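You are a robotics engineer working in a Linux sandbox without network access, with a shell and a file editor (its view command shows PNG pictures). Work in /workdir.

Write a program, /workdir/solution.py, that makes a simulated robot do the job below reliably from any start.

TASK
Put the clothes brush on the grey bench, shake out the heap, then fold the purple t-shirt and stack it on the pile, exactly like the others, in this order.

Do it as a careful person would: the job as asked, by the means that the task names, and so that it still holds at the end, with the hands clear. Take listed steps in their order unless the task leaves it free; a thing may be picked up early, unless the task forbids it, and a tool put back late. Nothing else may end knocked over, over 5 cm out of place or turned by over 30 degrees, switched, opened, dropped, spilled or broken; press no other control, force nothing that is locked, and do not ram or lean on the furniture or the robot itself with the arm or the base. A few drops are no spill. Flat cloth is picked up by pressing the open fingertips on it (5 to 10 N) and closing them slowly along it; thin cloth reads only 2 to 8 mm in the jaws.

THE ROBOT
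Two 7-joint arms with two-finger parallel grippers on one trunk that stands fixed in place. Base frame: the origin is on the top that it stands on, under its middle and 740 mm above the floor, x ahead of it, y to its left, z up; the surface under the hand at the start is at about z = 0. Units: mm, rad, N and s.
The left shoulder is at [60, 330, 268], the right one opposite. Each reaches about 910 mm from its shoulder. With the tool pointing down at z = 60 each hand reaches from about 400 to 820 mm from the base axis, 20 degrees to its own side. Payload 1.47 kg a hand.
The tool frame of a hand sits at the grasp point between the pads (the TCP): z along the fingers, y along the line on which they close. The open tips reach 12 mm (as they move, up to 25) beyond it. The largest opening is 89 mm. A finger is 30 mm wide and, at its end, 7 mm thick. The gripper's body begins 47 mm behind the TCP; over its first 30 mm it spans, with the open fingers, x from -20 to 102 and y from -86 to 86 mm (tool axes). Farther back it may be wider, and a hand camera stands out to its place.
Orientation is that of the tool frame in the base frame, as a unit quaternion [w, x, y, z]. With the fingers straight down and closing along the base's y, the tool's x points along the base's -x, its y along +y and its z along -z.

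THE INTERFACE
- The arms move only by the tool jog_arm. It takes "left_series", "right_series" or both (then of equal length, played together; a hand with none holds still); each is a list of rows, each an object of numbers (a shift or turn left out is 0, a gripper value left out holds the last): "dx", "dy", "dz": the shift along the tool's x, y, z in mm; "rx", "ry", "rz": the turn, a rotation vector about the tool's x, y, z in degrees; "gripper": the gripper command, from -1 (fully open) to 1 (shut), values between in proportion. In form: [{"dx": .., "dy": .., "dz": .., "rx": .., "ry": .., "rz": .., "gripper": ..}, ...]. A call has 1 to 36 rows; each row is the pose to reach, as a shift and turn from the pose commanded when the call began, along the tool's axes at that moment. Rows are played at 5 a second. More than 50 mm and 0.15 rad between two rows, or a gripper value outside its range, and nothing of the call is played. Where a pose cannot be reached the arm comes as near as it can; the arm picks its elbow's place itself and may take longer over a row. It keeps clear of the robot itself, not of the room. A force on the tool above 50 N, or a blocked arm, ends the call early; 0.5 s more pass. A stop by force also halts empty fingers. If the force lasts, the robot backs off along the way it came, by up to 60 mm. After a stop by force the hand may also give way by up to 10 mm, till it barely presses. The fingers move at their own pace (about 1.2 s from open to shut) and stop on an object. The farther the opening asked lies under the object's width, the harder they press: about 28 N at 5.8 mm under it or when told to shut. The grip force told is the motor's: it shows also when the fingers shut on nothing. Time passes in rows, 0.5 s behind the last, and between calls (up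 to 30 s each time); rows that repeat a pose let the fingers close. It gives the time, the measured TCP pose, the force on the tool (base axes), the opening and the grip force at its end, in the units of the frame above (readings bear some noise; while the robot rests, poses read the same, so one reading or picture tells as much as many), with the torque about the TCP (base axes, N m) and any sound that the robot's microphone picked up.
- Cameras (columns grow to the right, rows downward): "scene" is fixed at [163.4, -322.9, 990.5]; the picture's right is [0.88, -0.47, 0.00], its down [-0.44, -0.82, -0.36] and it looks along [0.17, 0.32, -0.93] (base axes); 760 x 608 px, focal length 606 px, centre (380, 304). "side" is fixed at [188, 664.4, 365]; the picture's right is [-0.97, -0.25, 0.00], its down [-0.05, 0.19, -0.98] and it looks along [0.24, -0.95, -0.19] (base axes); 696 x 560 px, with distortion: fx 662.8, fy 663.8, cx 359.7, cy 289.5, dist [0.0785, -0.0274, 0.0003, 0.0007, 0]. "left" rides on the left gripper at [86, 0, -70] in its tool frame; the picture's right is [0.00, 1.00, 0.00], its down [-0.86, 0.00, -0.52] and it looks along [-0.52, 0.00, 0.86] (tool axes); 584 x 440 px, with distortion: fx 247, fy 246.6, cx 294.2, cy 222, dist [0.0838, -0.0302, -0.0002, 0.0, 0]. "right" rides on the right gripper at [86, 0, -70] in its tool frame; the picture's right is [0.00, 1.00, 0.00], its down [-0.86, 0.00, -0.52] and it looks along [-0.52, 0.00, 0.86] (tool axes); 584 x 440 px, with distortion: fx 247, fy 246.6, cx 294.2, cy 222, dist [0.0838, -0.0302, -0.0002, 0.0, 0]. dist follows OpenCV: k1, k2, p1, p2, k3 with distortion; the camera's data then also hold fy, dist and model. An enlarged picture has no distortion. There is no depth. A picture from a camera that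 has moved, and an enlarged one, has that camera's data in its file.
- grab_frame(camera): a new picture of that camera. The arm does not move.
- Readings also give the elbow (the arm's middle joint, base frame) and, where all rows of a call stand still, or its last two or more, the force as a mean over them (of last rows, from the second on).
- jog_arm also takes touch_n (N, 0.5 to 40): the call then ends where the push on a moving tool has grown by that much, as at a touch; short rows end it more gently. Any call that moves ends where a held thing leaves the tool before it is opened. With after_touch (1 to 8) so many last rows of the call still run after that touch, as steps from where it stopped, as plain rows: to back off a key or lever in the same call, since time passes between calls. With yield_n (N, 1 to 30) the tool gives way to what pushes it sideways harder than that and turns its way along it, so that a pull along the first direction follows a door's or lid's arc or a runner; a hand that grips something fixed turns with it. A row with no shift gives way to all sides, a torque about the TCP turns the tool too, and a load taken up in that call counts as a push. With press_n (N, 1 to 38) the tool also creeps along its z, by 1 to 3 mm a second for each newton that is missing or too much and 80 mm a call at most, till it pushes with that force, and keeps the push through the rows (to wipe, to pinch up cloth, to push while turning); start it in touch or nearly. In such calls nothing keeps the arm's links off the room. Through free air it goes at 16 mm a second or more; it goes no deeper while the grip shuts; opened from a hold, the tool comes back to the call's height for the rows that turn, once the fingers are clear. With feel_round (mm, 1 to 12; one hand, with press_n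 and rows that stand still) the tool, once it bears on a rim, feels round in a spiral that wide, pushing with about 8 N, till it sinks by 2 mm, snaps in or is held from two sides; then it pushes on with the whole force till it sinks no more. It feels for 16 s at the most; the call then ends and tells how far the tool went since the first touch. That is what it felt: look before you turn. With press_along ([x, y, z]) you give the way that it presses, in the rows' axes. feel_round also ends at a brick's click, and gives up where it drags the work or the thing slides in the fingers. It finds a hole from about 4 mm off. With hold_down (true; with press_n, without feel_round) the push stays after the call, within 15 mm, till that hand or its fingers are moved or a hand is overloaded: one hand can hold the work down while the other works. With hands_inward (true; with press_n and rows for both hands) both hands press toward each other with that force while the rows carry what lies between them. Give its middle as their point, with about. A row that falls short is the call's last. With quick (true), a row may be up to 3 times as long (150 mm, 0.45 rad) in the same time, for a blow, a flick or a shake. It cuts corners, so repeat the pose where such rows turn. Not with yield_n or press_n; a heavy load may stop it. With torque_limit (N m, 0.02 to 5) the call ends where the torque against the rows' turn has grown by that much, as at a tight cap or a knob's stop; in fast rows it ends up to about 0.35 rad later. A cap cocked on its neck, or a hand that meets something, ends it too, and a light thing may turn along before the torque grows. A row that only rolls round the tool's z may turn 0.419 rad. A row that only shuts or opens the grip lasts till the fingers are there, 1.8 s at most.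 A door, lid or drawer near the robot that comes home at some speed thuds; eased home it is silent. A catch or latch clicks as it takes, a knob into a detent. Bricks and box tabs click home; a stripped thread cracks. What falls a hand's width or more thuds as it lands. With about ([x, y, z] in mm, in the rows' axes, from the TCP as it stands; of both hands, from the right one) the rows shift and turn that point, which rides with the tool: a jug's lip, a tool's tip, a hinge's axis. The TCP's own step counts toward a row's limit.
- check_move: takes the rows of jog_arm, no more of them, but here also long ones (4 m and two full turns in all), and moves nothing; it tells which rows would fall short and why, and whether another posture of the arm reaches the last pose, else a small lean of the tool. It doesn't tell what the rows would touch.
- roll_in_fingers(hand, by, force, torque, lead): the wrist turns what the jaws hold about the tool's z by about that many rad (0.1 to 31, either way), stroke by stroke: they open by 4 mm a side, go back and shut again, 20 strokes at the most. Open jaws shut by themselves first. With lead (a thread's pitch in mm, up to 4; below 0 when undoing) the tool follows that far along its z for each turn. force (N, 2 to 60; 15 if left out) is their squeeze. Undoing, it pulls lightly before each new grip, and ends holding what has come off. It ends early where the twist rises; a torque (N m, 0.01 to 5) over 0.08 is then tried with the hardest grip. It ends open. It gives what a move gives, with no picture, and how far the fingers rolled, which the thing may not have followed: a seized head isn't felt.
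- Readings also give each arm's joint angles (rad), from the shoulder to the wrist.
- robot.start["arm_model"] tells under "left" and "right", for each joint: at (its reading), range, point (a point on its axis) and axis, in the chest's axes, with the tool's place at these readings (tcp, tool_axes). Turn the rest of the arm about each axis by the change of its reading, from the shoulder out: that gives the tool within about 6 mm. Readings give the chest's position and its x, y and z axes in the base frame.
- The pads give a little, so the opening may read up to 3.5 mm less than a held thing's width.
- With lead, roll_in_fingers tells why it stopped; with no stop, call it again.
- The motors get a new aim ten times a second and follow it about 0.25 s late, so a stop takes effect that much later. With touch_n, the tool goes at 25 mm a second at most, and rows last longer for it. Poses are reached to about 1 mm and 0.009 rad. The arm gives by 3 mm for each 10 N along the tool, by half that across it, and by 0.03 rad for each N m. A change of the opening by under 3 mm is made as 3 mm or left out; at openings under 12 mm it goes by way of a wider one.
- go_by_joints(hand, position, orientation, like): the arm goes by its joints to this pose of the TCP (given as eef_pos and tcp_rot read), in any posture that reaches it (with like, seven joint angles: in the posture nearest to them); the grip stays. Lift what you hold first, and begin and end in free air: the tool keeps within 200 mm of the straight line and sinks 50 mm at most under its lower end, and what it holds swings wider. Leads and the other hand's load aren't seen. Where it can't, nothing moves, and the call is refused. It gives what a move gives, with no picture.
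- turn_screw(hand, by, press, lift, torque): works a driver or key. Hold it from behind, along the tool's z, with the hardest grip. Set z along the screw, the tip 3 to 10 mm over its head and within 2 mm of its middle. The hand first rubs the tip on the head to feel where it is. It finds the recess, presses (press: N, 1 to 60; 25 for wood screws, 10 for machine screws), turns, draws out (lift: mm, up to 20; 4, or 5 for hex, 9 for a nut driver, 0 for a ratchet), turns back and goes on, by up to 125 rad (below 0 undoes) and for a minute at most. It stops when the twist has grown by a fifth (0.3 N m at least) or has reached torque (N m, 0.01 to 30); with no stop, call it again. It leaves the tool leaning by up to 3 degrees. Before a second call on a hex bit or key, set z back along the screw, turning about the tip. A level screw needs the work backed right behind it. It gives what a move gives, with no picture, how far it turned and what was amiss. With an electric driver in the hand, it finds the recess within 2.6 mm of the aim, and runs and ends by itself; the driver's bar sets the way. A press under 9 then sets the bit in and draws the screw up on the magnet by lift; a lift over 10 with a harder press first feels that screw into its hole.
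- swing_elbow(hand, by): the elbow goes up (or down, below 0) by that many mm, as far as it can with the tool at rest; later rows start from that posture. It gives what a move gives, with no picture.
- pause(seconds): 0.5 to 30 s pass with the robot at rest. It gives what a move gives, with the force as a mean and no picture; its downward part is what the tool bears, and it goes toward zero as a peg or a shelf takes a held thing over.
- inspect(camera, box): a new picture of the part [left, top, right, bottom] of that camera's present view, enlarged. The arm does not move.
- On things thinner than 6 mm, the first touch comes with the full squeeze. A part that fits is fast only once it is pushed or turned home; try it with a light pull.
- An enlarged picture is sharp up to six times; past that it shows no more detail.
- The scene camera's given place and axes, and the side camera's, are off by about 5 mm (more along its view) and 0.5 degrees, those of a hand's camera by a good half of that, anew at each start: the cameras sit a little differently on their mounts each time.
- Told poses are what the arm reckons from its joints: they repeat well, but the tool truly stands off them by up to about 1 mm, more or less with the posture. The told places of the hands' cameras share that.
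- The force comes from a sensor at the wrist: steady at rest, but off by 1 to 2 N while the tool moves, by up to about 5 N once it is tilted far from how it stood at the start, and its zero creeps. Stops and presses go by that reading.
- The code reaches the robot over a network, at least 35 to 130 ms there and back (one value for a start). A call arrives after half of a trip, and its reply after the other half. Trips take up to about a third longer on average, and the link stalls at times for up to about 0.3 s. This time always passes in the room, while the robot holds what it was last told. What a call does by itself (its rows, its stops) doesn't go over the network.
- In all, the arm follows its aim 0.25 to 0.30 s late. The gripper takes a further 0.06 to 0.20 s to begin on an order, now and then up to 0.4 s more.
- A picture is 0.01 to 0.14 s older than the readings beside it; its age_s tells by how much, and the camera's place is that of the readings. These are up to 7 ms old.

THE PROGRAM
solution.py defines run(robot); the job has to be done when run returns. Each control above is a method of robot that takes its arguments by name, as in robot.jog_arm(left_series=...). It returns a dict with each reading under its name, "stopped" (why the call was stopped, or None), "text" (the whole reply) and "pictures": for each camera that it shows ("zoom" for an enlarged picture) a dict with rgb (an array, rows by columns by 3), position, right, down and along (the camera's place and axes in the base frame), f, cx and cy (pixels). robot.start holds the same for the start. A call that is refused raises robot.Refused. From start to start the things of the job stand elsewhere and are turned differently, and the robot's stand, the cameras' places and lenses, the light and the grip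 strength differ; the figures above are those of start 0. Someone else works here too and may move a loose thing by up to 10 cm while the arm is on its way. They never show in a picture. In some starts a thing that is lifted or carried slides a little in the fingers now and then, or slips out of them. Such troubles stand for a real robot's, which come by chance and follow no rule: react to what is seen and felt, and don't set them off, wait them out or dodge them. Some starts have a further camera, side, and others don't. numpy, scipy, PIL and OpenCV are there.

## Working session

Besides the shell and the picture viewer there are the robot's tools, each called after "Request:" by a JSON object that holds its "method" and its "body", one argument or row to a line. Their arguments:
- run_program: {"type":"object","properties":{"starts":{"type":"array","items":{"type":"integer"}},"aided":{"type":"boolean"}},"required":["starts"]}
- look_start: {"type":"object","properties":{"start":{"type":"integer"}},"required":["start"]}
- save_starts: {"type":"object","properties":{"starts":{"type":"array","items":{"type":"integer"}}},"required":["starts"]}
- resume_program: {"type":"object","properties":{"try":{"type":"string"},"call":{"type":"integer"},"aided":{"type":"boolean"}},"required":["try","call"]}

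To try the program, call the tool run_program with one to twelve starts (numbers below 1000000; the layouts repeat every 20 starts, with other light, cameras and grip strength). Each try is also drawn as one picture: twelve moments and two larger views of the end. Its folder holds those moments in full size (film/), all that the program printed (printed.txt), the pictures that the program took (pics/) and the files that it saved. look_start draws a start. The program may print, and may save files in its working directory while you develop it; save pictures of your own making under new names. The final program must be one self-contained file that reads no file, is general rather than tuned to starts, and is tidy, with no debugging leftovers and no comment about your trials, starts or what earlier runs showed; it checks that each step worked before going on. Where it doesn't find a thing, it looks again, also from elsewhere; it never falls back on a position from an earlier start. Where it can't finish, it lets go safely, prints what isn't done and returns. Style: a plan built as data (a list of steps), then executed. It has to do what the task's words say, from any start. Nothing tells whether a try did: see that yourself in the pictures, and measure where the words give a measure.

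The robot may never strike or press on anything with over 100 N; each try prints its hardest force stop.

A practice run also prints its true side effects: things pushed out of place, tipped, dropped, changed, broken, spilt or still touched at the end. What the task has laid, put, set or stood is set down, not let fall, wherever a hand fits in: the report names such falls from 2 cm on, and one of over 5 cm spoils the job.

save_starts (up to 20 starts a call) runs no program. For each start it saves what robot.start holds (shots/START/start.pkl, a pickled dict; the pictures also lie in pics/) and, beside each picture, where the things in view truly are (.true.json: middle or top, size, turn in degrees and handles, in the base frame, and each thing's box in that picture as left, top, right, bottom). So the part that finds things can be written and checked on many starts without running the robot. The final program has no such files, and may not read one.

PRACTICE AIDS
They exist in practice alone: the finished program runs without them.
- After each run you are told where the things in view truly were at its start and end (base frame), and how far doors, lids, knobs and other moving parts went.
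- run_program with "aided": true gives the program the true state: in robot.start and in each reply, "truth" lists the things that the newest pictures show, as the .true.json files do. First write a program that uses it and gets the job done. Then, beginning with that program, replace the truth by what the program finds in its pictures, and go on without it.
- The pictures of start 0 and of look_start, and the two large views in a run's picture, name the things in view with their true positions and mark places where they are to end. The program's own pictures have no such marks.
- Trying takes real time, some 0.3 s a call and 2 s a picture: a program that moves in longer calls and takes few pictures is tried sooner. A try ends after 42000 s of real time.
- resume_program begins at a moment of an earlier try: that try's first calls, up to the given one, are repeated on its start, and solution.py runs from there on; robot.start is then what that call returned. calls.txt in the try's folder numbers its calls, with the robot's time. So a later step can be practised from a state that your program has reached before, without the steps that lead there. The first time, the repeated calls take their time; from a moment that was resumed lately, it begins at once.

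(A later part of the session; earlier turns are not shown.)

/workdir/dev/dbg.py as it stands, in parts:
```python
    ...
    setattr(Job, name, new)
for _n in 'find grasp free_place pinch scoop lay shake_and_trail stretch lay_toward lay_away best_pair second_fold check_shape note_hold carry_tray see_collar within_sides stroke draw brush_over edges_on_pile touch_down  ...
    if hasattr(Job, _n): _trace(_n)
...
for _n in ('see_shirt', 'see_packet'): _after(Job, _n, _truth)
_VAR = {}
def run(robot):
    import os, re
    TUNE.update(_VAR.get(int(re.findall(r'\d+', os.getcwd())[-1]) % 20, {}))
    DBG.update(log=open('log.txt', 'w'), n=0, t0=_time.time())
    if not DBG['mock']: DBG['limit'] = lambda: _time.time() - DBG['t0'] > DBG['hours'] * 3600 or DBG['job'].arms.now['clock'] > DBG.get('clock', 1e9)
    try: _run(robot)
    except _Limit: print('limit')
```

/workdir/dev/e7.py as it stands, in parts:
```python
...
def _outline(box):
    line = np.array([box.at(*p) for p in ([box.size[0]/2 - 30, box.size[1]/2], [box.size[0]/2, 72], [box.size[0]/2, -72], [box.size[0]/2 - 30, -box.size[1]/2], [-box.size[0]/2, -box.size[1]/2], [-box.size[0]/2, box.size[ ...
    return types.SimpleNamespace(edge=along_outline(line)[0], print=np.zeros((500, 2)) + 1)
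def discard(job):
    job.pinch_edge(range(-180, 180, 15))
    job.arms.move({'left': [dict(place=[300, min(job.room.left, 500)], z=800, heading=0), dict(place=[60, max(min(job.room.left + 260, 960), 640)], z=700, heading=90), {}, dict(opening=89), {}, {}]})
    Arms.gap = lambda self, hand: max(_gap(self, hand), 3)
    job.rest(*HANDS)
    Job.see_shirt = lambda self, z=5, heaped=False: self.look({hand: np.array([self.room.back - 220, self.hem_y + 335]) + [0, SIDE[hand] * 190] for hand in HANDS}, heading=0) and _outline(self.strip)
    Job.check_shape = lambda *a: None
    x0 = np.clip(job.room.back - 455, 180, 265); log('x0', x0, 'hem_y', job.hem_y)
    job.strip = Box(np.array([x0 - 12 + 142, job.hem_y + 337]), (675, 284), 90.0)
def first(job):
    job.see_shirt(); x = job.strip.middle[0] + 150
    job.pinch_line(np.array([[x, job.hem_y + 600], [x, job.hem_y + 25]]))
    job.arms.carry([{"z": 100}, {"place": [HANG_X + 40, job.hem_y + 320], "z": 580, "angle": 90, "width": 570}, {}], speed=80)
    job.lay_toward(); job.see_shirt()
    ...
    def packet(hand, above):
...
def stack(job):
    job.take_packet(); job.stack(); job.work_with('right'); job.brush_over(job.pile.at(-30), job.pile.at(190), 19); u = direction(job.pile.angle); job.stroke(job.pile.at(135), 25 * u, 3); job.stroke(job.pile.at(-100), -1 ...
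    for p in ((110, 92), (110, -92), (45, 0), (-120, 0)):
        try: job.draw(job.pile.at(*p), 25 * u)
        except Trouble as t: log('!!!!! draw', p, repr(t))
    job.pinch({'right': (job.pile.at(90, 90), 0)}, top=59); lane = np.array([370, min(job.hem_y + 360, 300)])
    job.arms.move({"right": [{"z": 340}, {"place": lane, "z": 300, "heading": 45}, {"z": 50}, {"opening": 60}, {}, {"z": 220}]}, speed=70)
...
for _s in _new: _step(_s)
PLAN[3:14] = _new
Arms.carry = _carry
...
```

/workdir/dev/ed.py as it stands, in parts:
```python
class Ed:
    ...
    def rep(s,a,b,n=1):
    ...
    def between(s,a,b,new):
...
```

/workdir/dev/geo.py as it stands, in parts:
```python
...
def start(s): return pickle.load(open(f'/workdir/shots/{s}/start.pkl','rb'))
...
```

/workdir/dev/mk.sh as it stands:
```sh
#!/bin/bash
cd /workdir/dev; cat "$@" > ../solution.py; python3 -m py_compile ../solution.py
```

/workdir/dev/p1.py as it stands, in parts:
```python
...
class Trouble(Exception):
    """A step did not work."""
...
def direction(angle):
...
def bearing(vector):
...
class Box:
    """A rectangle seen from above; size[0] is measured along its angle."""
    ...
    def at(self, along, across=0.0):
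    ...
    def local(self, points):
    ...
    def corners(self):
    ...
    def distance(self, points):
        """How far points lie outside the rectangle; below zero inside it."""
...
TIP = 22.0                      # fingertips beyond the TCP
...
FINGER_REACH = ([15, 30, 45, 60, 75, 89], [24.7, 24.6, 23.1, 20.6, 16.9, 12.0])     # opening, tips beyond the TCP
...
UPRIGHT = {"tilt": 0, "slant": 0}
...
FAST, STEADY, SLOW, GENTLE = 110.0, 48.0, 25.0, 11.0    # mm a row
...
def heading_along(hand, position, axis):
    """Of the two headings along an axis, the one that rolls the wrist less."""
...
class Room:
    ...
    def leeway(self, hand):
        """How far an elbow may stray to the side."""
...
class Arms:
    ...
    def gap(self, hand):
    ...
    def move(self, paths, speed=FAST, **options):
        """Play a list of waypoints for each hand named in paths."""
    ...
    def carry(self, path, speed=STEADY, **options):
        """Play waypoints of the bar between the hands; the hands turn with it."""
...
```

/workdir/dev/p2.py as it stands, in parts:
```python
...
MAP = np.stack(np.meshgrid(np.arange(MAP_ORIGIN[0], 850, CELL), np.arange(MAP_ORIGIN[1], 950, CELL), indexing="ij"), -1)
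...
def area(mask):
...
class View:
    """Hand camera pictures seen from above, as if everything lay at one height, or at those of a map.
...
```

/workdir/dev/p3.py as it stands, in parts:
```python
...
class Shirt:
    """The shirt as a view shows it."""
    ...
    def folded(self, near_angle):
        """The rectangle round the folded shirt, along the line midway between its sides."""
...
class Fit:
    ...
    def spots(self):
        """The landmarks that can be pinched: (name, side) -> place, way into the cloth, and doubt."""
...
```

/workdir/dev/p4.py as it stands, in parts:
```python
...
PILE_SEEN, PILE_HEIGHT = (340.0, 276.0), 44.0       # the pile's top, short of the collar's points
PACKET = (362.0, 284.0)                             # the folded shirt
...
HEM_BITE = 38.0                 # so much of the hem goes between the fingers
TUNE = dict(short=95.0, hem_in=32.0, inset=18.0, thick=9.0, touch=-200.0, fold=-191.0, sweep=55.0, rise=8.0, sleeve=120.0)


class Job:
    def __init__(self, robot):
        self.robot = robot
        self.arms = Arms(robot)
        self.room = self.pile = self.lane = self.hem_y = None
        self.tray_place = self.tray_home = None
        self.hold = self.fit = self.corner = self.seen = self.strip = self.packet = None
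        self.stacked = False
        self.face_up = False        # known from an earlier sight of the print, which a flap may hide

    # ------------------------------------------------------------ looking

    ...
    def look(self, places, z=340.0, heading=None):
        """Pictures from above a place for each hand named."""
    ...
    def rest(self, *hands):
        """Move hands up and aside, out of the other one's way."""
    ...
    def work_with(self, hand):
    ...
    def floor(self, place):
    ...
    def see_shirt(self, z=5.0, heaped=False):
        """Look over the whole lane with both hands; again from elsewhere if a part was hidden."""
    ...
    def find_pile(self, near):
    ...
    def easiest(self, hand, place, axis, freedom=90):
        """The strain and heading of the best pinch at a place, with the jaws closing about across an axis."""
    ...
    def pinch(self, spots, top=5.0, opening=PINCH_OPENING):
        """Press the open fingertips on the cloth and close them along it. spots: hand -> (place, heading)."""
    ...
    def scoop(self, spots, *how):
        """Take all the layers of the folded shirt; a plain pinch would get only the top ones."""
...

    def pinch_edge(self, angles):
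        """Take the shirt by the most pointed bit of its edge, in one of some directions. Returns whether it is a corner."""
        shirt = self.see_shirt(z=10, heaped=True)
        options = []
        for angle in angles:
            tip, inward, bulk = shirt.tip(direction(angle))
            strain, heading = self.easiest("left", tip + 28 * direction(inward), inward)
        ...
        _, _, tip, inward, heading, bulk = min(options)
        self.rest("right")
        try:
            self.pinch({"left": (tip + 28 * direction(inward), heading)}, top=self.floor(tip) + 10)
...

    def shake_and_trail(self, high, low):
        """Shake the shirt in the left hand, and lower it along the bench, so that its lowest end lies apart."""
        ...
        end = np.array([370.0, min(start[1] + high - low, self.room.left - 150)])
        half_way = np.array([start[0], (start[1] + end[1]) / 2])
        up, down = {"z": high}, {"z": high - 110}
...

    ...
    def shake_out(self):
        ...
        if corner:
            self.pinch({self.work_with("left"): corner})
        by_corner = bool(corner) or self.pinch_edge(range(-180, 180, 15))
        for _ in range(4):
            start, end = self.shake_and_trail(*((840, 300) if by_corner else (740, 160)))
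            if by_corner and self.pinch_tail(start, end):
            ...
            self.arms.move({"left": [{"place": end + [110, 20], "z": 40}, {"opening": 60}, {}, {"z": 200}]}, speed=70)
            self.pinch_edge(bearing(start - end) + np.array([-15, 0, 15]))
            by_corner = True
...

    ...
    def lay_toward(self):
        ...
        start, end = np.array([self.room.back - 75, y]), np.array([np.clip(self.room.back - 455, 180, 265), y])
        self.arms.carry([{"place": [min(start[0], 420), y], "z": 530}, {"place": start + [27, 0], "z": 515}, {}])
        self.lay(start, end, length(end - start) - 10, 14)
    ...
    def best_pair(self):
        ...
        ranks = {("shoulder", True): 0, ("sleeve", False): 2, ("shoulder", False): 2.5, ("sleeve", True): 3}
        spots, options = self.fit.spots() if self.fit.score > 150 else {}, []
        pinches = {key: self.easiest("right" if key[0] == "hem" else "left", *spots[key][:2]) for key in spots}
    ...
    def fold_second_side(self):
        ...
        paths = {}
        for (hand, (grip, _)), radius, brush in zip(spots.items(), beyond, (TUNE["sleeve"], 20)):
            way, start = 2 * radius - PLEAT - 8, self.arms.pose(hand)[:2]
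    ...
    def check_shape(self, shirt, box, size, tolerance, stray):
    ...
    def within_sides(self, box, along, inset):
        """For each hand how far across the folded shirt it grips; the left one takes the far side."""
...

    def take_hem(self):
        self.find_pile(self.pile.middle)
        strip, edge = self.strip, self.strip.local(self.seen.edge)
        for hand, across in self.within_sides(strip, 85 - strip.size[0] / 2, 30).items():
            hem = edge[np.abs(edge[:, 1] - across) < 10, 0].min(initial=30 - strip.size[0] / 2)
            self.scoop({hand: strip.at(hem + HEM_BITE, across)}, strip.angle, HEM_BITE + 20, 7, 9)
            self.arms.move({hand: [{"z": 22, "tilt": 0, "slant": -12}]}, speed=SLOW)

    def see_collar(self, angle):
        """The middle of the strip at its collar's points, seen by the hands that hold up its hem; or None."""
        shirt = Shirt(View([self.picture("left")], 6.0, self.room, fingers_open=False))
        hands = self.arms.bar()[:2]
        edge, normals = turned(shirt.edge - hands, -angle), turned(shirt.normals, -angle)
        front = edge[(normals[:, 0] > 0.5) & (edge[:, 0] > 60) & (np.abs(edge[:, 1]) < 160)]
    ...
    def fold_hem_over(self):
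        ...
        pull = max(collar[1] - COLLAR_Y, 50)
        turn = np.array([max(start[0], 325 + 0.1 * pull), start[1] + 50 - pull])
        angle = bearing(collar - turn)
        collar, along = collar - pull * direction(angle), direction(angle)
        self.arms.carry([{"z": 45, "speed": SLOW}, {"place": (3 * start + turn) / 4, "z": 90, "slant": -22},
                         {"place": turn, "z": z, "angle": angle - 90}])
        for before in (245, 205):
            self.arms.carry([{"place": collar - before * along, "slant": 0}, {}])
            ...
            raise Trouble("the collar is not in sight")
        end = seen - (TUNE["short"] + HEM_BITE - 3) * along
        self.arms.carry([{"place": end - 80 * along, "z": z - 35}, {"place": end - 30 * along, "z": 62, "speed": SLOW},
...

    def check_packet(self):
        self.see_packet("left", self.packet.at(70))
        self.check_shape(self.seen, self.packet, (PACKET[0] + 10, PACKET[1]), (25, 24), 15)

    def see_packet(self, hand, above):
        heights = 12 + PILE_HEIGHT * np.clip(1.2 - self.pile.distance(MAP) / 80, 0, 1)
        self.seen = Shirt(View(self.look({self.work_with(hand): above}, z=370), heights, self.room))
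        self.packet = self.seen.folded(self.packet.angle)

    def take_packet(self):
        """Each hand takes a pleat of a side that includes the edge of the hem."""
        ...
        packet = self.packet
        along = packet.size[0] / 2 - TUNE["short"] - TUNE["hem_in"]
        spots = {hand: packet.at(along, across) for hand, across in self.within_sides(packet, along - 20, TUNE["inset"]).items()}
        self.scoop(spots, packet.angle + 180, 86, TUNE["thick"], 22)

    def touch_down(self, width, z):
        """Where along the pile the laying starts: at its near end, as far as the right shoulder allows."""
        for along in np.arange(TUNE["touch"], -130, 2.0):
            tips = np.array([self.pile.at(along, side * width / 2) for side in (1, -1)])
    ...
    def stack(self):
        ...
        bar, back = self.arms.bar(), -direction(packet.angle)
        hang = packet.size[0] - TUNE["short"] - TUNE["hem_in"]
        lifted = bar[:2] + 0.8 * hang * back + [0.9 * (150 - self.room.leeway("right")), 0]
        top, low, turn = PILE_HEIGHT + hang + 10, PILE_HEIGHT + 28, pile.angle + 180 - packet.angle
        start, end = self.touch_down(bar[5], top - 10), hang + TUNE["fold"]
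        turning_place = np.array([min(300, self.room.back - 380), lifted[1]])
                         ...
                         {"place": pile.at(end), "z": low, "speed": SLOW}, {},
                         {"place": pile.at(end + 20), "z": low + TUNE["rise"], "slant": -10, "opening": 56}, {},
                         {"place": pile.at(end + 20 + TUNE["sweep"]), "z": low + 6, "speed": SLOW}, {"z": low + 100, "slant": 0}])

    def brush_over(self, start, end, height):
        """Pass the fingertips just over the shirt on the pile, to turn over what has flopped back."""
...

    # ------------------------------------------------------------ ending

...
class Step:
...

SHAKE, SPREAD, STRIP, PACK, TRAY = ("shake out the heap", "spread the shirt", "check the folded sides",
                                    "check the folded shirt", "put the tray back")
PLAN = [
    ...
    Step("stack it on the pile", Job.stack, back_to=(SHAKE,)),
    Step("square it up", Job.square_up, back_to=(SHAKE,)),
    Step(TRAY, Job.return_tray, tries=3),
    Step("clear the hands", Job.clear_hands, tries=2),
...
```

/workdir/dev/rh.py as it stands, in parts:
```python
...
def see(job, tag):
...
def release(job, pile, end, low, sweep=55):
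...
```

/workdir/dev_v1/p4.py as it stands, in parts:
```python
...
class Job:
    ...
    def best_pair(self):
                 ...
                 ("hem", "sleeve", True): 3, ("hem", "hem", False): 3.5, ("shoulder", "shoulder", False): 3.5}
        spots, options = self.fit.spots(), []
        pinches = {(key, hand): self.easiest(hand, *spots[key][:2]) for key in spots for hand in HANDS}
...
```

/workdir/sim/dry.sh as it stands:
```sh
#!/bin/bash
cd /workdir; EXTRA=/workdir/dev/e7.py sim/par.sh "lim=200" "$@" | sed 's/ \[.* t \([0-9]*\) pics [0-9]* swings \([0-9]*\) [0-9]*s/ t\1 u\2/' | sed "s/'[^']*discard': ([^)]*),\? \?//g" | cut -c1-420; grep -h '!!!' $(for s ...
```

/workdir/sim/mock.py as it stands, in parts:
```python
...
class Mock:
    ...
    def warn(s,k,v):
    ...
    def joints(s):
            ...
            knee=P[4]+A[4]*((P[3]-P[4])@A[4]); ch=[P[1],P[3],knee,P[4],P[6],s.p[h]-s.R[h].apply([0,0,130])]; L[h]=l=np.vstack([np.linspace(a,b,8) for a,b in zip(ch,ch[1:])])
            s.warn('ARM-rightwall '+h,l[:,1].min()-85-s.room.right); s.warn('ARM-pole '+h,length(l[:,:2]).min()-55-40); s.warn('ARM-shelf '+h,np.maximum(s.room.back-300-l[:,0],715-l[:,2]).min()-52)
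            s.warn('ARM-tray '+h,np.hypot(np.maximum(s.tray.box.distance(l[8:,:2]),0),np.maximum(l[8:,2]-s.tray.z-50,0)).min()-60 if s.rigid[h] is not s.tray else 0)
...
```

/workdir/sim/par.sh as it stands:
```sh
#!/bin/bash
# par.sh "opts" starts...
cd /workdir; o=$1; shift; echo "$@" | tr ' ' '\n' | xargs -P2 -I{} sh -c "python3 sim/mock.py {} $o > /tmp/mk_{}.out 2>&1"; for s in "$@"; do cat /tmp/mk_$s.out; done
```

```bash
cd /workdir/dev && cat > /tmp/e2.py <<'EOF'
from ed import Ed
with Ed('p4.py') as e:
    e.between('TUNE = dict(', '\n\n\nclass Job', '''HEM_SHORT = 85.0                # the hem is folded to so far short of the collar's points
OVERHANG = 127.0                # the folded shirt is carried so far from the collar's points
SKIMS = (                       # opening and way of the fingertips: from the collar's points, from the middle, over the pile
    (56, ((-131, 62, 34), (-66, 72, 26), (24, 100, 14))),
    (40, ((-54, 55, 16), (19, 95, 7))))''')
    # shaking out
    e.between('    def pinch_edge(self, angles):', '        self.rest("right")', '''    def pinch_edge(self, toward=None):
        """Take the shirt by the most pointed bit of its edge, if possible in a direction. Returns whether it is a corner."""
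        shirt = self.see_shirt(z=10, heaped=True)
        options = []
        for off in range(-180, 180, 15):
            tip, inward, bulk = shirt.tip(direction((toward or 0) + off))
            strain, heading = self.easiest("left", tip + 28 * direction(inward), inward)
            astray = 0 if toward is None else 3 * max(abs(off) - 15, 0)
            options.append((bulk / 100 + strain / 2 + astray + 40 * (abs(self.pile.distance(tip)) < 70), off, tip, inward, heading, bulk))
        _, _, tip, inward, heading, bulk = min(options)
''')
    e.rep('self.pinch_edge(range(-180, 180, 15))', 'self.pinch_edge()')
    e.rep('self.pinch_edge(bearing(start - end) + np.array([-15, 0, 15]))', 'self.pinch_edge(bearing(start - end))')
    e.rep('def shake_and_trail(self, high, low):', 'def shake_and_trail(self, high, low, swerve):')
    e.rep('half_way = np.array([start[0], (start[1] + end[1]) / 2])', 'half_way = np.array([start[0] + swerve * (start[1] > -50), (start[1] + end[1]) / 2])')
    e.rep('(*((840, 300) if by_corner else (740, 160)))', '(*((840, 300, 0) if by_corner else (740, 160, 140)))')
    # laying
    e.rep('"z": 530}, {"place": start + [27, 0], "z": 515}, {}])', '"z": 565}, {"place": start + [27, 0], "z": 555}, {}])')
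    e.rep('self.fit.spots() if self.fit.score > 150 else {}, []', 'self.fit.spots(), []')
    e.rep('(TUNE["sleeve"], 20)', '(120, 20)')
    # hem
    e.between('    def take_hem(self):', '    def see_collar', '''    def take_hem(self):
        self.find_pile(self.pile.middle)
        strip, edge = self.strip, self.strip.local(self.seen.edge)
        hem = edge[edge[:, 0] < 40 - strip.size[0] / 2]
        for hand, across in self.within_sides(strip, 85 - strip.size[0] / 2, 30).items():
            place = strip.at(hem[np.argsort(np.abs(hem[:, 1] - across))[:3], 0].min() + HEM_BITE, across)
            self.scoop({hand: place}, strip.angle, HEM_BITE + 20, 7, 9)
            if self.arms.gap(hand) < 3:
                self.arms.move({hand: [{"z": 16, "opening": 34}, {}]}, speed=SLOW)
                self.scoop({hand: place}, strip.angle, HEM_BITE + 32, 7, 9)
            self.arms.move({hand: [{"z": 22, "tilt": 0, "slant": -12}]}, speed=SLOW)

''')
    e.rep('''        turn = np.array([max(start[0], 325 + 0.1 * pull), start[1] + 50 - pull])
''', '''        turn = np.array([max(start[0], 325 + 0.1 * pull + 0.7 * (150 - self.room.leeway("right"))), start[1] + 50 - pull])
        rise = (3 * start + turn) / 4
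''')
    e.rep('''        self.arms.carry([{"z": 45, "speed": SLOW}, {"place": (3 * start + turn) / 4, "z": 90, "slant": -22},
                         {"place": turn, "z": z, "angle": angle - 90}])
''', '''        self.arms.carry([{"z": 45 + self.floor(rise), "speed": SLOW}, {"place": rise, "z": 90 + self.floor(rise), "slant": -22},
                         {"place": turn, "z": z, "angle": angle - 90}])
''')
    e.rep('(TUNE["short"] + HEM_BITE - 3)', '(HEM_SHORT + HEM_BITE - 3)')
    e.between('    def check_packet(self):', '    def take_packet', '''    def check_packet(self):
        self.see_packet("left", self.packet.at(70))
        self.packet = self.seen.folded(self.packet.angle)
        self.check_shape(self.seen, self.packet, (PACKET[0] + 10, PACKET[1]), (25, 24), 15)

    def see_packet(self, hand, above):
        heights = 12 + PILE_HEIGHT * np.clip(1.2 - self.pile.distance(MAP) / 80, 0, 1)
        self.seen = Shirt(View(self.look({self.work_with(hand): above}, z=370), heights, self.room))

''')
    e.rep('packet.size[0] / 2 - TUNE["short"] - TUNE["hem_in"]', 'packet.size[0] / 2 - OVERHANG')
    e.rep('TUNE["inset"]', '18').rep('TUNE["thick"]', '9').rep('np.arange(TUNE["touch"], -130, 2.0)', 'np.arange(-200, -130, 2.0)')
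    e.rep('packet.size[0] - TUNE["short"] - TUNE["hem_in"]', 'packet.size[0] - OVERHANG').rep('hang + TUNE["fold"]', 'hang - PACKET[0] / 2 - 10')
    e.rep('low + TUNE["rise"]', 'low + 8').rep('end + 20 + TUNE["sweep"]', 'end + 75')
    e.between('    def brush_over(self', '    # ------------------------------------------------------------ ending', '''    def see_shoulders(self):
        """Where on the pile the collar's points belong, in the pile's axes, and how far short of there each shoulder lies."""
        self.see_packet("right", self.pile.middle)
        along, across = self.pile.local(self.seen.edge).T
        collar = np.array([np.percentile(along, 3) + self.packet.size[0] - 5, np.percentile(across[along > -20], [3, 97]).mean()])
        return collar, {side: collar[0] - np.mean([along[np.abs(across - collar[1] - side * out) < 10].max(initial=0) for out in (45, 65, 85, 105)])
                        for side in (1, -1)}

    def skim(self, collar, side, opening, way):
        """Pass the fingertips just over a shoulder. That unrolls it, and leaves flat cloth alone."""
        base = PILE_HEIGHT + np.interp(opening, *FINGER_REACH) - TIP
        first, *rest = ({"place": self.pile.at(*collar + [along, side * out]), "z": base + height} for along, out, height in way)
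        heading = heading_along("right", first["place"], self.pile.angle)
        self.arms.move({"right": [{**first, "z": base + 120, "heading": heading, **UPRIGHT, "opening": opening}]})
        self.arms.move({"right": [first, {}, {}, *({**point, "speed": 14} for point in rest), {}, {}, {"z": base + 120}]}, speed=STEADY)

    def smooth(self):
        """The collar end rolls back as the shirt is laid."""
        collar, short = self.see_shoulders()
        for allowed in (-math.inf, 30, 30):
            sides = [side for side in sorted(short, key=short.get, reverse=True) if short[side] > allowed]
            for how, side in itertools.product(SKIMS, sides):
                self.skim(collar, side, *how)
            if sides:
                collar, short = self.see_shoulders()
        if max(short.values()) > 55:
            raise Trouble("a shoulder stays rolled up")

    def check_pile(self):
        shirt = self.seen.folded(self.pile.angle)
        self.check_shape(self.seen, shirt, PACKET, (28, 25), 15)
        if np.abs(self.pile.local(shirt.corners()) - self.pile.local(self.pile.corners())).max() > 35:
            raise Trouble("the shirt does not lie square on the pile")
        if area(self.seen.print) < 450:
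            raise Trouble("the shirt does not lie face up")

''')
    e.rep('''    Step("square it up", Job.square_up, back_to=(SHAKE,)),
''', '''    Step(SMOOTH, Job.smooth, back_to=(SMOOTH, SHAKE)),
    Step("check the pile", Job.check_pile, back_to=(SHAKE,)),
''')
    e.rep('''SHAKE, SPREAD, STRIP, PACK, TRAY = ("shake out the heap", "spread the shirt", "check the folded sides",
                                    "check the folded shirt", "put the tray back")''', '''SHAKE, SPREAD, STRIP = "shake out the heap", "spread the shirt", "check the folded sides"
PACK, SMOOTH, TRAY = "check the folded shirt", "smooth the shoulders", "put the tray back"''')
with Ed('dbg.py') as e:
    e.rep("stroke draw brush_over edges_on_pile", "skim see_shoulders")
    e.rep("""    import os, re
    TUNE.update(_VAR.get(int(re.findall(r'\\d+', os.getcwd())[-1]) % 20, {}))
""", "").rep("_VAR = {}\n", "")
with Ed('e7.py') as e:
    e.rep("job.pinch_edge(range(-180, 180, 15))", "job.pinch_edge()")
    e.between("job.work_with('right'); job.brush_over", "    job.pinch({'right': (job.pile.at(90, 90)", """job.see_packet('right', job.pile.middle)
    for c in ([200, 15], [165, -15]):
        for how, side in itertools.product(SKIMS, (1, -1)): job.skim(np.array(c), side, *how)
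        job.see_packet('right', job.pile.middle)
""")
    e.rep("def first(job):\n", "def first(job):\n    job.rest('right'); job.shake_and_trail(740, 160, 140); job.shake_and_trail(840, 300, 0)\n")
with Ed('../sim/mock.py') as e:
    e.rep("s.warn('ARM-rightwall '+h,l[:,1].min()-85-s.room.right);", "s.warn('ARM-rightwall '+h,l[:,1].min()-85-s.room.right); s.warn('ARM-bulge '+h,P[3][1]-55*abs(A[3][1])-50-s.room.right-40);")
EOF
PYTHONPATH=. python /tmp/e2.py; grep -n "TUNE\|GENTLE" p*.py; cd ..; bash dev/mk.sh p1.py p2.py p3.py p4.py dbg.py; time sim/dry.sh $(seq 0 19)
```

```text
p1.py:91:FAST, STEADY, SLOW, GENTLE = 110.0, 48.0, 25.0, 11.0    # mm a row
Traceback (most recent call last):
  File "/workdir/sim/mock.py", line 245, in <module>
    kw={a.split('=')[0]:eval(a.split('=')[1]) for a in sys.argv[1:] if '=' in a}; lim=kw.pop('lim',500); pair=kw.pop('pair',0); W=kw.pop('w',284); OFF=kw.pop('off',0); OUT=kw.pop('out',''); TUNE.update({k:kw.pop(k) for k in list(kw) if k in TUNE}); DBG['until']={0:None,1:'fold the first side',2:'fold the second side',3:'shake out the heap',4:'take the hem',5:'take the folded shirt',6:'square it up'}[kw.pop('until',0)
                                                                                                                                                                                              ^^^^
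NameError: name 'TUNE' is not defined
Traceback (most recent call last):
  File "/workdir/sim/mock.py", line 245, in <module>
    kw={a.split('=')[0]:eval(a.split('=')[1]) for a in sys.argv[1:] if '=' in a}; lim=kw.pop('lim',500); pair=kw.pop('pair',0); W=kw.pop('w',284); OFF=kw.pop('off',0); OUT=kw.pop('out',''); TUNE.update({k:kw.pop(k) for k in list(kw) if k in TUNE}); DBG['until']={0:None,1:'fold the first side',2:'fold the second side',3:'shake out the heap',4:'take the hem',5:'take the folded shirt',6:'square it up'}[kw.pop('until',0)
                                                                                                                                                                                              ^^^^
NameError: name 'TUNE' is not defined
Traceback (most recent call last):
  File "/workdir/sim/mock.py", line 245, in <module>
    kw={a.split('=')[0]:eval(a.split('=')[1]) for a in sys.argv[1:] if '=' in a}; lim=kw.pop('lim',500); pair=kw.pop('pair',0); W=kw.pop('w',284); OFF=kw.pop('off',0); OUT=kw.pop('out',''); TUNE.update({k:kw.pop(k) for k in list(kw) if k in TUNE}); DBG['until']={0:None,1:'fold the first side',2:'fold the second side',3:'shake out the heap',4:'take the hem',5:'take the folded shirt',6:'square it up'}[kw.pop('until',0)
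                                                                                                                                                                                              ^^^^
NameError: name 'TUNE' is not defined
Traceback (most recent call last):
  File "/workdir/sim/mock.py", line 245, in <module>
    kw={a.split('=')[0]:eval(a.split('=')[1]) for a in sys.argv[1:] if '=' in a}; lim=kw.pop('lim',500); pair=kw.pop('pair',0); W=kw.pop('w',284); OFF=kw.pop('off',0); OUT=kw.pop('out',''); TUNE.update({k:kw.pop(k) for k in list(kw) if k in TUNE}); DBG['until']={0:None,1:'fold the first side',2:'fold the second side',3:'shake out the heap',4:'take the hem',5:'take the folded shirt',6:'square it up'}[kw.pop('until',0)
                                                                                                                                                                                              ^^^^
NameError: name 'TUNE' is not defined
Traceback (most recent call last):
  File "/workdir/sim/mock.py", line 245, in <module>
    kw={a.split('=')[0]:eval(a.split('=')[1]) for a in sys.argv[1:] if '=' in a}; lim=kw.pop('lim',500); pair=kw.pop('pair',0); W=kw.pop('w',284); OFF=kw.pop('off',0); OUT=kw.pop('out',''); TUNE.update({k:kw.pop(k) for k in list(kw) if k in TUNE}); DBG['until']={0:None,1:'fold the first side',2:'fold the second side',3:'shake out the heap',4:'take the hem',5:'take the folded shirt',6:'square it up'}[kw.pop('until',0)
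                                                                                                                                                                                              ^^^^
NameError: name 'TUNE' is not defined
Traceback (most recent call last):
  File "/workdir/sim/mock.py", line 245, in <module>
    kw={a.split('=')[0]:eval(a.split('=')[1]) for a in sys.argv[1:] if '=' in a}; lim=kw.pop('lim',500); pair=kw.pop('pair',0); W=kw.pop('w',284); OFF=kw.pop('off',0); OUT=kw.pop('out',''); TUNE.update({k:kw.pop(k) for k in list(kw) if k in TUNE}); DBG['until']={0:None,1:'fold the first side',2:'fold the second side',3:'shake out the heap',4:'take the hem',5:'take the folded shirt',6:'square it up'}[kw.pop('until',0)
                                                                                                                                                                                              ^^^^
NameError: name 'TUNE' is not defined
Traceback (most recent call last):
  File "/workdir/sim/mock.py", line 245, in <module>
    kw={a.split('=')[0]:eval(a.split('=')[1]) for a in sys.argv[1:] if '=' in a}; lim=kw.pop('lim',500); pair=kw.pop('pair',0); W=kw.pop('w',284); OFF=kw.pop('off',0); OUT=kw.pop('out',''); TUNE.update({k:kw.pop(k) for k in list(kw) if k in TUNE}); DBG['until']={0:None,1:'fold the first side',2:'fold the second side',3:'shake out the heap',4:'take the hem',5:'take the folded shirt',6:'square it up'}[kw.pop('until',0)
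                                                                                                                                                                                              ^^^^
NameError: name 'TUNE' is not defined
Traceback (most recent call last):
  File "/workdir/sim/mock.py", line 245, in <module>
    kw={a.split('=')[0]:eval(a.split('=')[1]) for a in sys.argv[1:] if '=' in a}; lim=kw.pop('lim',500); pair=kw.pop('pair',0); W=kw.pop('w',284); OFF=kw.pop('off',0); OUT=kw.pop('out',''); TUNE.update({k:kw.pop(k) for k in list(kw) if k in TUNE}); DBG['until']={0:None,1:'fold the first side',2:'fold the second side',3:'shake out the heap',4:'take the hem',5:'take the folded shirt',6:'square it up'}[kw.pop('until',0)
                                                                                                                                                                                              ^^^^
NameError: name 'TUNE' is not defined
Traceback (most recent call last):
  File "/workdir/sim/mock.py", line 245, in <module>
    kw={a.split('=')[0]:eval(a.split('=')[1]) for a in sys.argv[1:] if '=' in a}; lim=kw.pop('lim',500); pair=kw.pop('pair',0); W=kw.pop('w',284); OFF=kw.pop('off',0); OUT=kw.pop('out',''); TUNE.update({k:kw.pop(k) for k in list(kw) if k in TUNE}); DBG['until']={0:None,1:'fold the first side',2:'fold the second side',3:'shake out the heap',4:'take the hem',5:'take the folded shirt',6:'square it up'}[kw.pop('until',0)
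                                                                                                                                                                                              ^^^^
NameError: name 'TUNE' is not defined
Traceback (most recent call last):
  File "/workdir/sim/mock.py", line 245, in <module>
    kw={a.split('=')[0]:eval(a.split('=')[1]) for a in sys.argv[1:] if '=' in a}; lim=kw.pop('lim',500); pair=kw.pop('pair',0); W=kw.pop('w',284); OFF=kw.pop('off',0); OUT=kw.pop('out',''); TUNE.update({k:kw.pop(k) for k in list(kw) if k in TUNE}); DBG['until']={0:None,1:'fold the first side',2:'fold the second side',3:'shake out the heap',4:'take the hem',5:'take the folded shirt',6:'square it up'}[kw.pop('until',0)
                                                                                                                                                                                              ^^^^
NameError: name 'TUNE' is not defined
Traceback (most recent call last):
  File "/workdir/sim/mock.py", line 245, in <module>
    kw={a.split('=')[0]:eval(a.split('=')[1]) for a in sys.argv[1:] if '=' in a}; lim=kw.pop('lim',500); pair=kw.pop('pair',0); W=kw.pop('w',284); OFF=kw.pop('off',0); OUT=kw.pop('out',''); TUNE.update({k:kw.pop(k) for k in list(kw) if k in TUNE}); DBG['until']={0:None,1:'fold the first side',2:'fold the second side',3:'shake out the heap',4:'take the hem',5:'take the folded shirt',6:'square it up'}[kw.pop('until',0)
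                                                                                                                                                                                              ^^^^
NameError: name 'TUNE' is not defined
Traceback (most recent call last):
  File "/workdir/sim/mock.py", line 245, in <module>
    kw={a.split('=')[0]:eval(a.split('=')[1]) for a in sys.argv[1:] if '=' in a}; lim=kw.pop('lim',500); pair=kw.pop('pair',0); W=kw.pop('w',284); OFF=kw.pop('off',0); OUT=kw.pop('out',''); TUNE.update({k:kw.pop(k) for k in list(kw) if k in TUNE}); DBG['until']={0:None,1:'fold the first side',2:'fold the second side',3:'shake out the heap',4:'take the hem',5:'take the folded shirt',6:'square it up'}[kw.pop('until',0)
                                                                                                                                                                                              ^^^^
NameError: name 'TUNE' is not defined
Traceback (most recent call last):
  File "/workdir/sim/mock.py", line 245, in <module>
    kw={a.split('=')[0]:eval(a.split('=')[1]) for a in sys.argv[1:] if '=' in a}; lim=kw.pop('lim',500); pair=kw.pop('pair',0); W=kw.pop('w',284); OFF=kw.pop('off',0); OUT=kw.pop('out',''); TUNE.update({k:kw.pop(k) for k in list(kw) if k in TUNE}); DBG['until']={0:None,1:'fold the first side',2:'fold the second side',3:'shake out the heap',4:'take the hem',5:'take the folded shirt',6:'square it up'}[kw.pop('until',0)
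                                                                                                                                                                                              ^^^^
NameError: name 'TUNE' is not defined
Traceback (most recent call last):
  File "/workdir/sim/mock.py", line 245, in <module>
    kw={a.split('=')[0]:eval(a.split('=')[1]) for a in sys.argv[1:] if '=' in a}; lim=kw.pop('lim',500); pair=kw.pop('pair',0); W=kw.pop('w',284); OFF=kw.pop('off',0); OUT=kw.pop('out',''); TUNE.update({k:kw.pop(k) for k in list(kw) if k in TUNE}); DBG['until']={0:None,1:'fold the first side',2:'fold the second side',3:'shake out the heap',4:'take the hem',5:'take the folded shirt',6:'square it up'}[kw.pop('until',0)
                                                                                                                                                                                              ^^^^
NameError: name 'TUNE' is not defined
Traceback (most recent call last):
  File "/workdir/sim/mock.py", line 245, in <module>
    kw={a.split('=')[0]:eval(a.split('=')[1]) for a in sys.argv[1:] if '=' in a}; lim=kw.pop('lim',500); pair=kw.pop('pair',0); W=kw.pop('w',284); OFF=kw.pop('off',0); OUT=kw.pop('out',''); TUNE.update({k:kw.pop(k) for k in list(kw) if k in TUNE}); DBG['until']={0:None,1:'fold the first side',2:'fold the second side',3:'shake out the heap',4:'take the hem',5:'take the folded shirt',6:'square it up'}[kw.pop('until',0)
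                                                                                                                                                                                              ^^^^
NameError: name 'TUNE' is not defined
Traceback (most recent call last):
  File "/workdir/sim/mock.py", line 245, in <module>
    kw={a.split('=')[0]:eval(a.split('=')[1]) for a in sys.argv[1:] if '=' in a}; lim=kw.pop('lim',500); pair=kw.pop('pair',0); W=kw.pop('w',284); OFF=kw.pop('off',0); OUT=kw.pop('out',''); TUNE.update({k:kw.pop(k) for k in list(kw) if k in TUNE}); DBG['until']={0:None,1:'fold the first side',2:'fold the second side',3:'shake out the heap',4:'take the hem',5:'take the folded shirt',6:'square it up'}[kw.pop('until',0)
                                                                                                                                                                                              ^^^^
NameError: name 'TUNE' is not defined
Traceback (most recent call last):
  File "/workdir/sim/mock.py", line 245, in <module>
    kw={a.split('=')[0]:eval(a.split('=')[1]) for a in sys.argv[1:] if '=' in a}; lim=kw.pop('lim',500); pair=kw.pop('pair',0); W=kw.pop('w',284); OFF=kw.pop('off',0); OUT=kw.pop('out',''); TUNE.update({k:kw.pop(k) for k in list(kw) if k in TUNE}); DBG['until']={0:None,1:'fold the first side',2:'fold the second side',3:'shake out the heap',4:'take the hem',5:'take the folded shirt',6:'square it up'}[kw.pop('until',0)
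                                                                                                                                                                                              ^^^^
NameError: name 'TUNE' is not defined
Traceback (most recent call last):
  File "/workdir/sim/mock.py", line 245, in <module>
    kw={a.split('=')[0]:eval(a.split('=')[1]) for a in sys.argv[1:] if '=' in a}; lim=kw.pop('lim',500); pair=kw.pop('pair',0); W=kw.pop('w',284); OFF=kw.pop('off',0); OUT=kw.pop('out',''); TUNE.update({k:kw.pop(k) for k in list(kw) if k in TUNE}); DBG['until']={0:None,1:'fold the first side',2:'fold the second side',3:'shake out the heap',4:'take the hem',5:'take the folded shirt',6:'square it up'}[kw.pop('until',0)
                                                                                                                                                                                              ^^^^
NameError: name 'TUNE' is not defined
Traceback (most recent call last):
  File "/workdir/sim/mock.py", line 245, in <module>
    kw={a.split('=')[0]:eval(a.split('=')[1]) for a in sys.argv[1:] if '=' in a}; lim=kw.pop('lim',500); pair=kw.pop('pair',0); W=kw.pop('w',284); OFF=kw.pop('off',0); OUT=kw.pop('out',''); TUNE.update({k:kw.pop(k) for k in list(kw) if k in TUNE}); DBG['until']={0:None,1:'fold the first side',2:'fold the second side',3:'shake out the heap',4:'take the hem',5:'take the folded shirt',6:'square it up'}[kw.pop('until',0)
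                                                                                                                                                                                              ^^^^
NameError: name 'TUNE' is not defined
Traceback (most recent call last):
  File "/workdir/sim/mock.py", line 245, in <module>
    kw={a.split('=')[0]:eval(a.split('=')[1]) for a in sys.argv[1:] if '=' in a}; lim=kw.pop('lim',500); pair=kw.pop('pair',0); W=kw.pop('w',284); OFF=kw.pop('off',0); OUT=kw.pop('out',''); TUNE.update({k:kw.pop(k) for k in list(kw) if k in TUNE}); DBG['until']={0:None,1:'fold the first side',2:'fold the second side',3:'shake out the heap',4:'take the hem',5:'take the folded shirt',6:'square it up'}[kw.pop('until',0)
                                                                                                                                                                                              ^^^^
NameError: name 'TUNE' is not defined
 334.1 !!!!! draw (-120, 0) Trouble('the place to pinch is out of reach')
 324.6 !!!!! draw (-120, 0) Trouble('the place to pinch is out of reach')
 315.3 !!!!! draw (-120, 0) Trouble('the place to pinch is out of reach')
 331.7 !!!!! draw (-120, 0) Trouble('the place to pinch is out of reach')
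real	0m8.764s
user	0m14.978s
sys	0m1.520s
```

```bash
cd /workdir && sed -i 's/ TUNE.update({k:kw.pop(k) for k in list(kw) if k in TUNE});//; s/square it up/smooth the shoulders/' sim/mock.py && sed -i 's/^FAST, STEADY, SLOW, GENTLE = 110.0, 48.0, 25.0, 11.0    # mm a row/FAST, STEADY, SLOW = 110.0, 48.0, 25.0      # mm a row/' dev/p1.py && bash dev/mk.sh p1.py p2.py p3.py p4.py dbg.py; sim/dry.sh 4 2>&1 | tail -5 | cut -c1-300
```

```text
        self.packet = self.seen.folded(self.packet.angle)
                      ^^^^^^^^^^^^^^^^
    AttributeError: 'types.SimpleNamespace' object has no attribute 'folded'
    
 245.3 !!!!! hem AttributeError("'types.SimpleNamespace' object has no attribute 'folded'") Traceback (most recent call last):
```

```bash
cd /workdir && sed -i 's/return types.SimpleNamespace(edge=along_outline(line)\[0\],/return types.SimpleNamespace(folded=lambda a: box, edge=along_outline(line)[0],/' dev/e7.py; time sim/dry.sh $(seq 0 19) 2>&1 | tail -40 | cut -c1-330
```

```text
      File "/workdir/dev/dbg.py", line 73, in new
        try: return old(job)
                    ~~~^^^^^
      File "/workdir/dev/p4.py", line 662, in check_pile
        raise Trouble("the shirt does not lie square on the pile")
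    Trouble: the shirt does not lie square on the pile
    
    During handling of the above exception, another exception occurred:
    
    Traceback (most recent call last):
      File "/workdir/sim/mock.py", line 257, in <module>
        try: run(m)
             ~~~^^^
      File "/workdir/dev/dbg.py", line 122, in run
        try: _run(robot)
             ~~~~^^^^^^^
      File "/workdir/dev/p4.py", line 736, in run
        index = names.index(again)
    ValueError: 'shake out the heap' is not in list
    
 358.7 !!!!! check the pile Trouble('the shirt does not lie square on the pile') 
 352.1 !!!!! check the pile Trouble('the shirt does not lie square on the pile') 
 353.2 !!!!! check the pile Trouble('the shirt does not lie square on the pile') 
 369.9 !!!!! check the pile Trouble('the shirt does not lie square on the pile') 
 360.7 !!!!! check the pile Trouble('the shirt does not lie square on the pile') 
 362.0 !!!!! check the pile Trouble('the shirt does not lie square on the pile') 
 358.3 !!!!! check the pile Trouble('the shirt does not lie square on the pile') 
 366.3 !!!!! check the pile Trouble('the shirt does not lie square on the pile') 
 327.9 !!!!! check the pile Trouble('the shirt does not lie square on the pile') 
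 371.0 !!!!! check the pile Trouble('the shirt does not lie square on the pile') 
 358.8 !!!!! check the pile Trouble('the shirt does not lie square on the pile') 
 365.8 !!!!! check the pile Trouble('the shirt does not lie square on the pile') 
 375.3 !!!!! check the pile Trouble('the shirt does not lie square on the pile') 
 360.3 !!!!! check the pile Trouble('the shirt does not lie square on the pile') 
 359.4 !!!!! check the pile Trouble('the shirt does not lie square on the pile') 
 366.6 !!!!! check the pile Trouble('the shirt does not lie square on the pile') 
 358.7 !!!!! check the pile Trouble('the shirt does not lie square on the pile') 
 347.1 !!!!! check the pile Trouble('the shirt does not lie square on the pile') 
 362.9 !!!!! check the pile Trouble('the shirt does not lie square on the pile') 
 362.2 !!!!! check the pile Trouble('the shirt does not lie square on the pile') 
real	3m9.898s
user	6m2.768s
sys	0m8.130s
```

```bash
cd /workdir && sed -i 's/PLAN\[3:14\]/PLAN[3:15]/' dev/e7.py; for s in $(seq 0 19); do tail -1 /tmp/mk_$s.out; done | sed 's/ \[.* t \([0-9]*\) pics [0-9]* swings \([0-9]*\) [0-9]*s/ t\1 u\2/' | sed "s/'[^']*discard': ([^)]*),\? \?//g" | cut -c1-400; grep -h '!!!' /tmp/mk/{?,1?}/log.txt | grep -v 'check the pile' | cut -c1-200
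```

```text
    
    
    
    
    
    
    
    
    
    
    
    
    
    
    
    
    
    
    
    
```

```bash
cd /workdir && for s in $(seq 0 19); do grep -m1 ' pics ' /tmp/mk_$s.out; done | sed 's/ \[.* t \([0-9]*\) pics [0-9]* swings \([0-9]*\) [0-9]*s/ t\1 u\2/' | sed "s/'[^']*discard': ([^)]*),\? \?//g" | cut -c1-400
```

```text
0 t366 u30 {'stray R@stack': (-2, 271)}
1 t359 u29 {}
2 t361 u26 {}
3 t377 u33 {}
4 t370 u35 {'ARM-bulge R@hem': (-14, 198), 'ARM-bulge R@check the': (-12, 363)}
5 t371 u35 {'ARM-bulge R@hem': (-21, 204), 'ARM-bulge R@stack': (-2, 276), 'ARM-low R@stack': (-10, 306), 'ARM-bulge R@check the': (-12, 365)}
6 t363 u27 {}
7 t374 u33 {'ARM-low R@stack': (-24, 304)}
8 t335 u19 {}
9 t377 u35 {'ARM-bulge R@hem': (-2, 231)}
10 t366 u30 {'ARM-low R@stack': (-2, 298)}
11 t372 u36 {'ARM-bulge R@hem': (-3, 232), 'ARM-bulge R@stack': (-1, 275)}
12 t382 u35 {}
13 t365 u27 {}
14 t366 u28 {'ARM-low R@stack': (-31, 303)}
15 t371 u24 {}
16 t368 u33 {'ARM-bulge R@hem': (-14, 229)}
17 t354 u25 {}
18 t369 u30 {}
19 t369 u31 {'ARM-low L@stack': (-81, 285)}
```

```bash
cd /workdir && cat > dev/x.py <<'EOF'

def experiment(job, pile, end, low):
    release(job, pile, end, low); job.packet = Box(pile.middle, (363.7, 286.9), pile.angle)
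    job.smooth(); see(job, 'smoothed')
    try: job.check_pile(); _bi.print('check ok')
    except Trouble as t: _bi.print('check', t)
    _bi.print(job.seen.folded(pile.angle), pile)
EOF
cat dev/res.sh; bash dev/res.sh
```

```text
#!/bin/bash
bash /workdir/dev/mk.sh p1.py p2.py p3.py p4.py dbg.py _res.py rh.py x.py && python3 /workdir/dev/stub.py | tail -1
Traceback (most recent call last):
  File "/workdir/dev/stub.py", line 27, in <module>
    r=Stub(); G['run'](r); print('ok',r.d['clock'])
              ~~~~~~~~^^^
  File "/workdir/solution.py", line 1739, in run
    experiment(job, job.pile, job.pile.local(job.arms.bar()[:2])[0], PILE_HEIGHT + 28)
    ~~~~~~~~~~^^^^^^^^^^^^^^^^^^^^^^^^^^^^^^^^^^^^^^^^^^^^^^^^^^^^^^^^^^^^^^^^^^^^^^^^
  File "/workdir/solution.py", line 1763, in experiment
    job.smooth(); see(job, 'smoothed')
    ~~~~~~~~~~^^
  File "/workdir/solution.py", line 1496, in smooth
    raise Trouble("a shoulder stays rolled up")
<run_path>.Trouble: a shoulder stays rolled up
```

Request:
{"method": "resume_program", "body": {
  "try": "017_start68",
  "call": 246,
  "aided": true
}}

```text
start 68: the program ran to its end; ended at 500 s after 28 calls; force stops 0; side effects: none; picture: runs/025_start68/film.png
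truly, at the start (base frame, mm): clothes brush middle [381.0, -162.0, 59.0], turned 3.0 degrees; grey bench top [345.0, -3.0, 0.0], turned -90.0 degrees; purple t-shirt middle [336.0, 230.0, 44.0], its own corners (two of the hem, then the upper outer ends) [[243.0, 222.0, 3.0], [347.0, 248.0, 2.0], [256.0, 105.0, 12.0], [268.0, 289.0, 1.0]], the middle of its top edge [446.0, 198.0, 4.0], 12% lying open; laundry tray middle [259.0, 565.0, 25.0], turned 176.0 degrees; folded pink t-shirt middle [420.0, -256.0, 34.0], turned -80.0 degrees; folded grey t-shirt middle [433.0, -241.0, 14.0], turned -83.0 degrees; shirt board middle [426.0, -251.0, 3.0], turned -81.0 degrees
truly, at the end (base frame, mm): clothes brush middle [577.0, -475.0, 15.0], turned 0.0 degrees; grey bench top [345.0, -3.0, 0.0], turned -90.0 degrees; purple t-shirt middle [382.0, -268.0, 56.0], its own corners (two of the hem, then the upper outer ends) [[486.0, -181.0, 52.0], [524.0, -297.0, 59.0], [428.0, -210.0, 67.0], [440.0, -256.0, 49.0]], the middle of its top edge [557.0, -213.0, 46.0], 29% lying open; folded pink t-shirt middle [420.0, -256.0, 34.0], turned -80.0 degrees; folded grey t-shirt middle [433.0, -241.0, 14.0], turned -83.0 degrees; shirt board middle [426.0, -251.0, 3.0], turned -81.0 degrees; laundry tray middle [33.0, 588.0, 25.0], turned -90.0 degrees
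smoothed [5 min] corners [[-199, 128, 51], [-186, -159, 57], [140, -137, 45], [134, 132, 65]] own [[81, 62, 52], [97, -58, 59], [19, 45, 67], [22, -3, 49]] neck [[145, 18, 46]] top 81.0
check ok
Box(middle=array([ 403.77323712, -267.40986156]), size=(np.float64(358.3328986226707), np.float64(286.22212511239746)), angle=np.float64(12.768976529664874)) Box(middle=array([ 417.8, -257.2]), size=(362.0, 284.0), angle=10.5)
```

```bash
cd /workdir && grep -E 'skim|see_shoulders' runs/025_start68/log.txt | cut -c1-150; python -c "
import cv2; im=cv2.imread('runs/025_start68/seq.png'); cv2.imwrite('/tmp/m.png',cv2.resize(im,None,fx=1.5,fy=1.5,interpolation=cv2.INTER_CUBIC))"
```

```text
 443.3 > see_shoulders () 
 452.6 < see_shoulders ([164.5, -6.6], {1: 70.5, -1: 52.3})
 452.6 > skim ([164.5, -6.6], 1, 56, ((-131, 62, 34), (-66, 72, 26), (24, 100, 14))) 
 459.0 > skim ([164.5, -6.6], -1, 56, ((-131, 62, 34), (-66, 72, 26), (24, 100, 14))) 
 465.8 > skim ([164.5, -6.6], 1, 40, ((-54, 55, 16), (19, 95, 7))) 
 472.2 > skim ([164.5, -6.6], -1, 40, ((-54, 55, 16), (19, 95, 7))) 
 477.3 > see_shoulders () 
 482.8 < see_shoulders ([164.4, -6.4], {1: 37.6, -1: 5.5})
 482.8 > skim ([164.4, -6.4], 1, 56, ((-131, 62, 34), (-66, 72, 26), (24, 100, 14))) 
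 489.9 > skim ([164.4, -6.4], 1, 40, ((-54, 55, 16), (19, 95, 7))) 
 495.5 > see_shoulders () 
 498.3 < see_shoulders ([163.3, -6.3], {1: 11.6, -1: 5.9})
```

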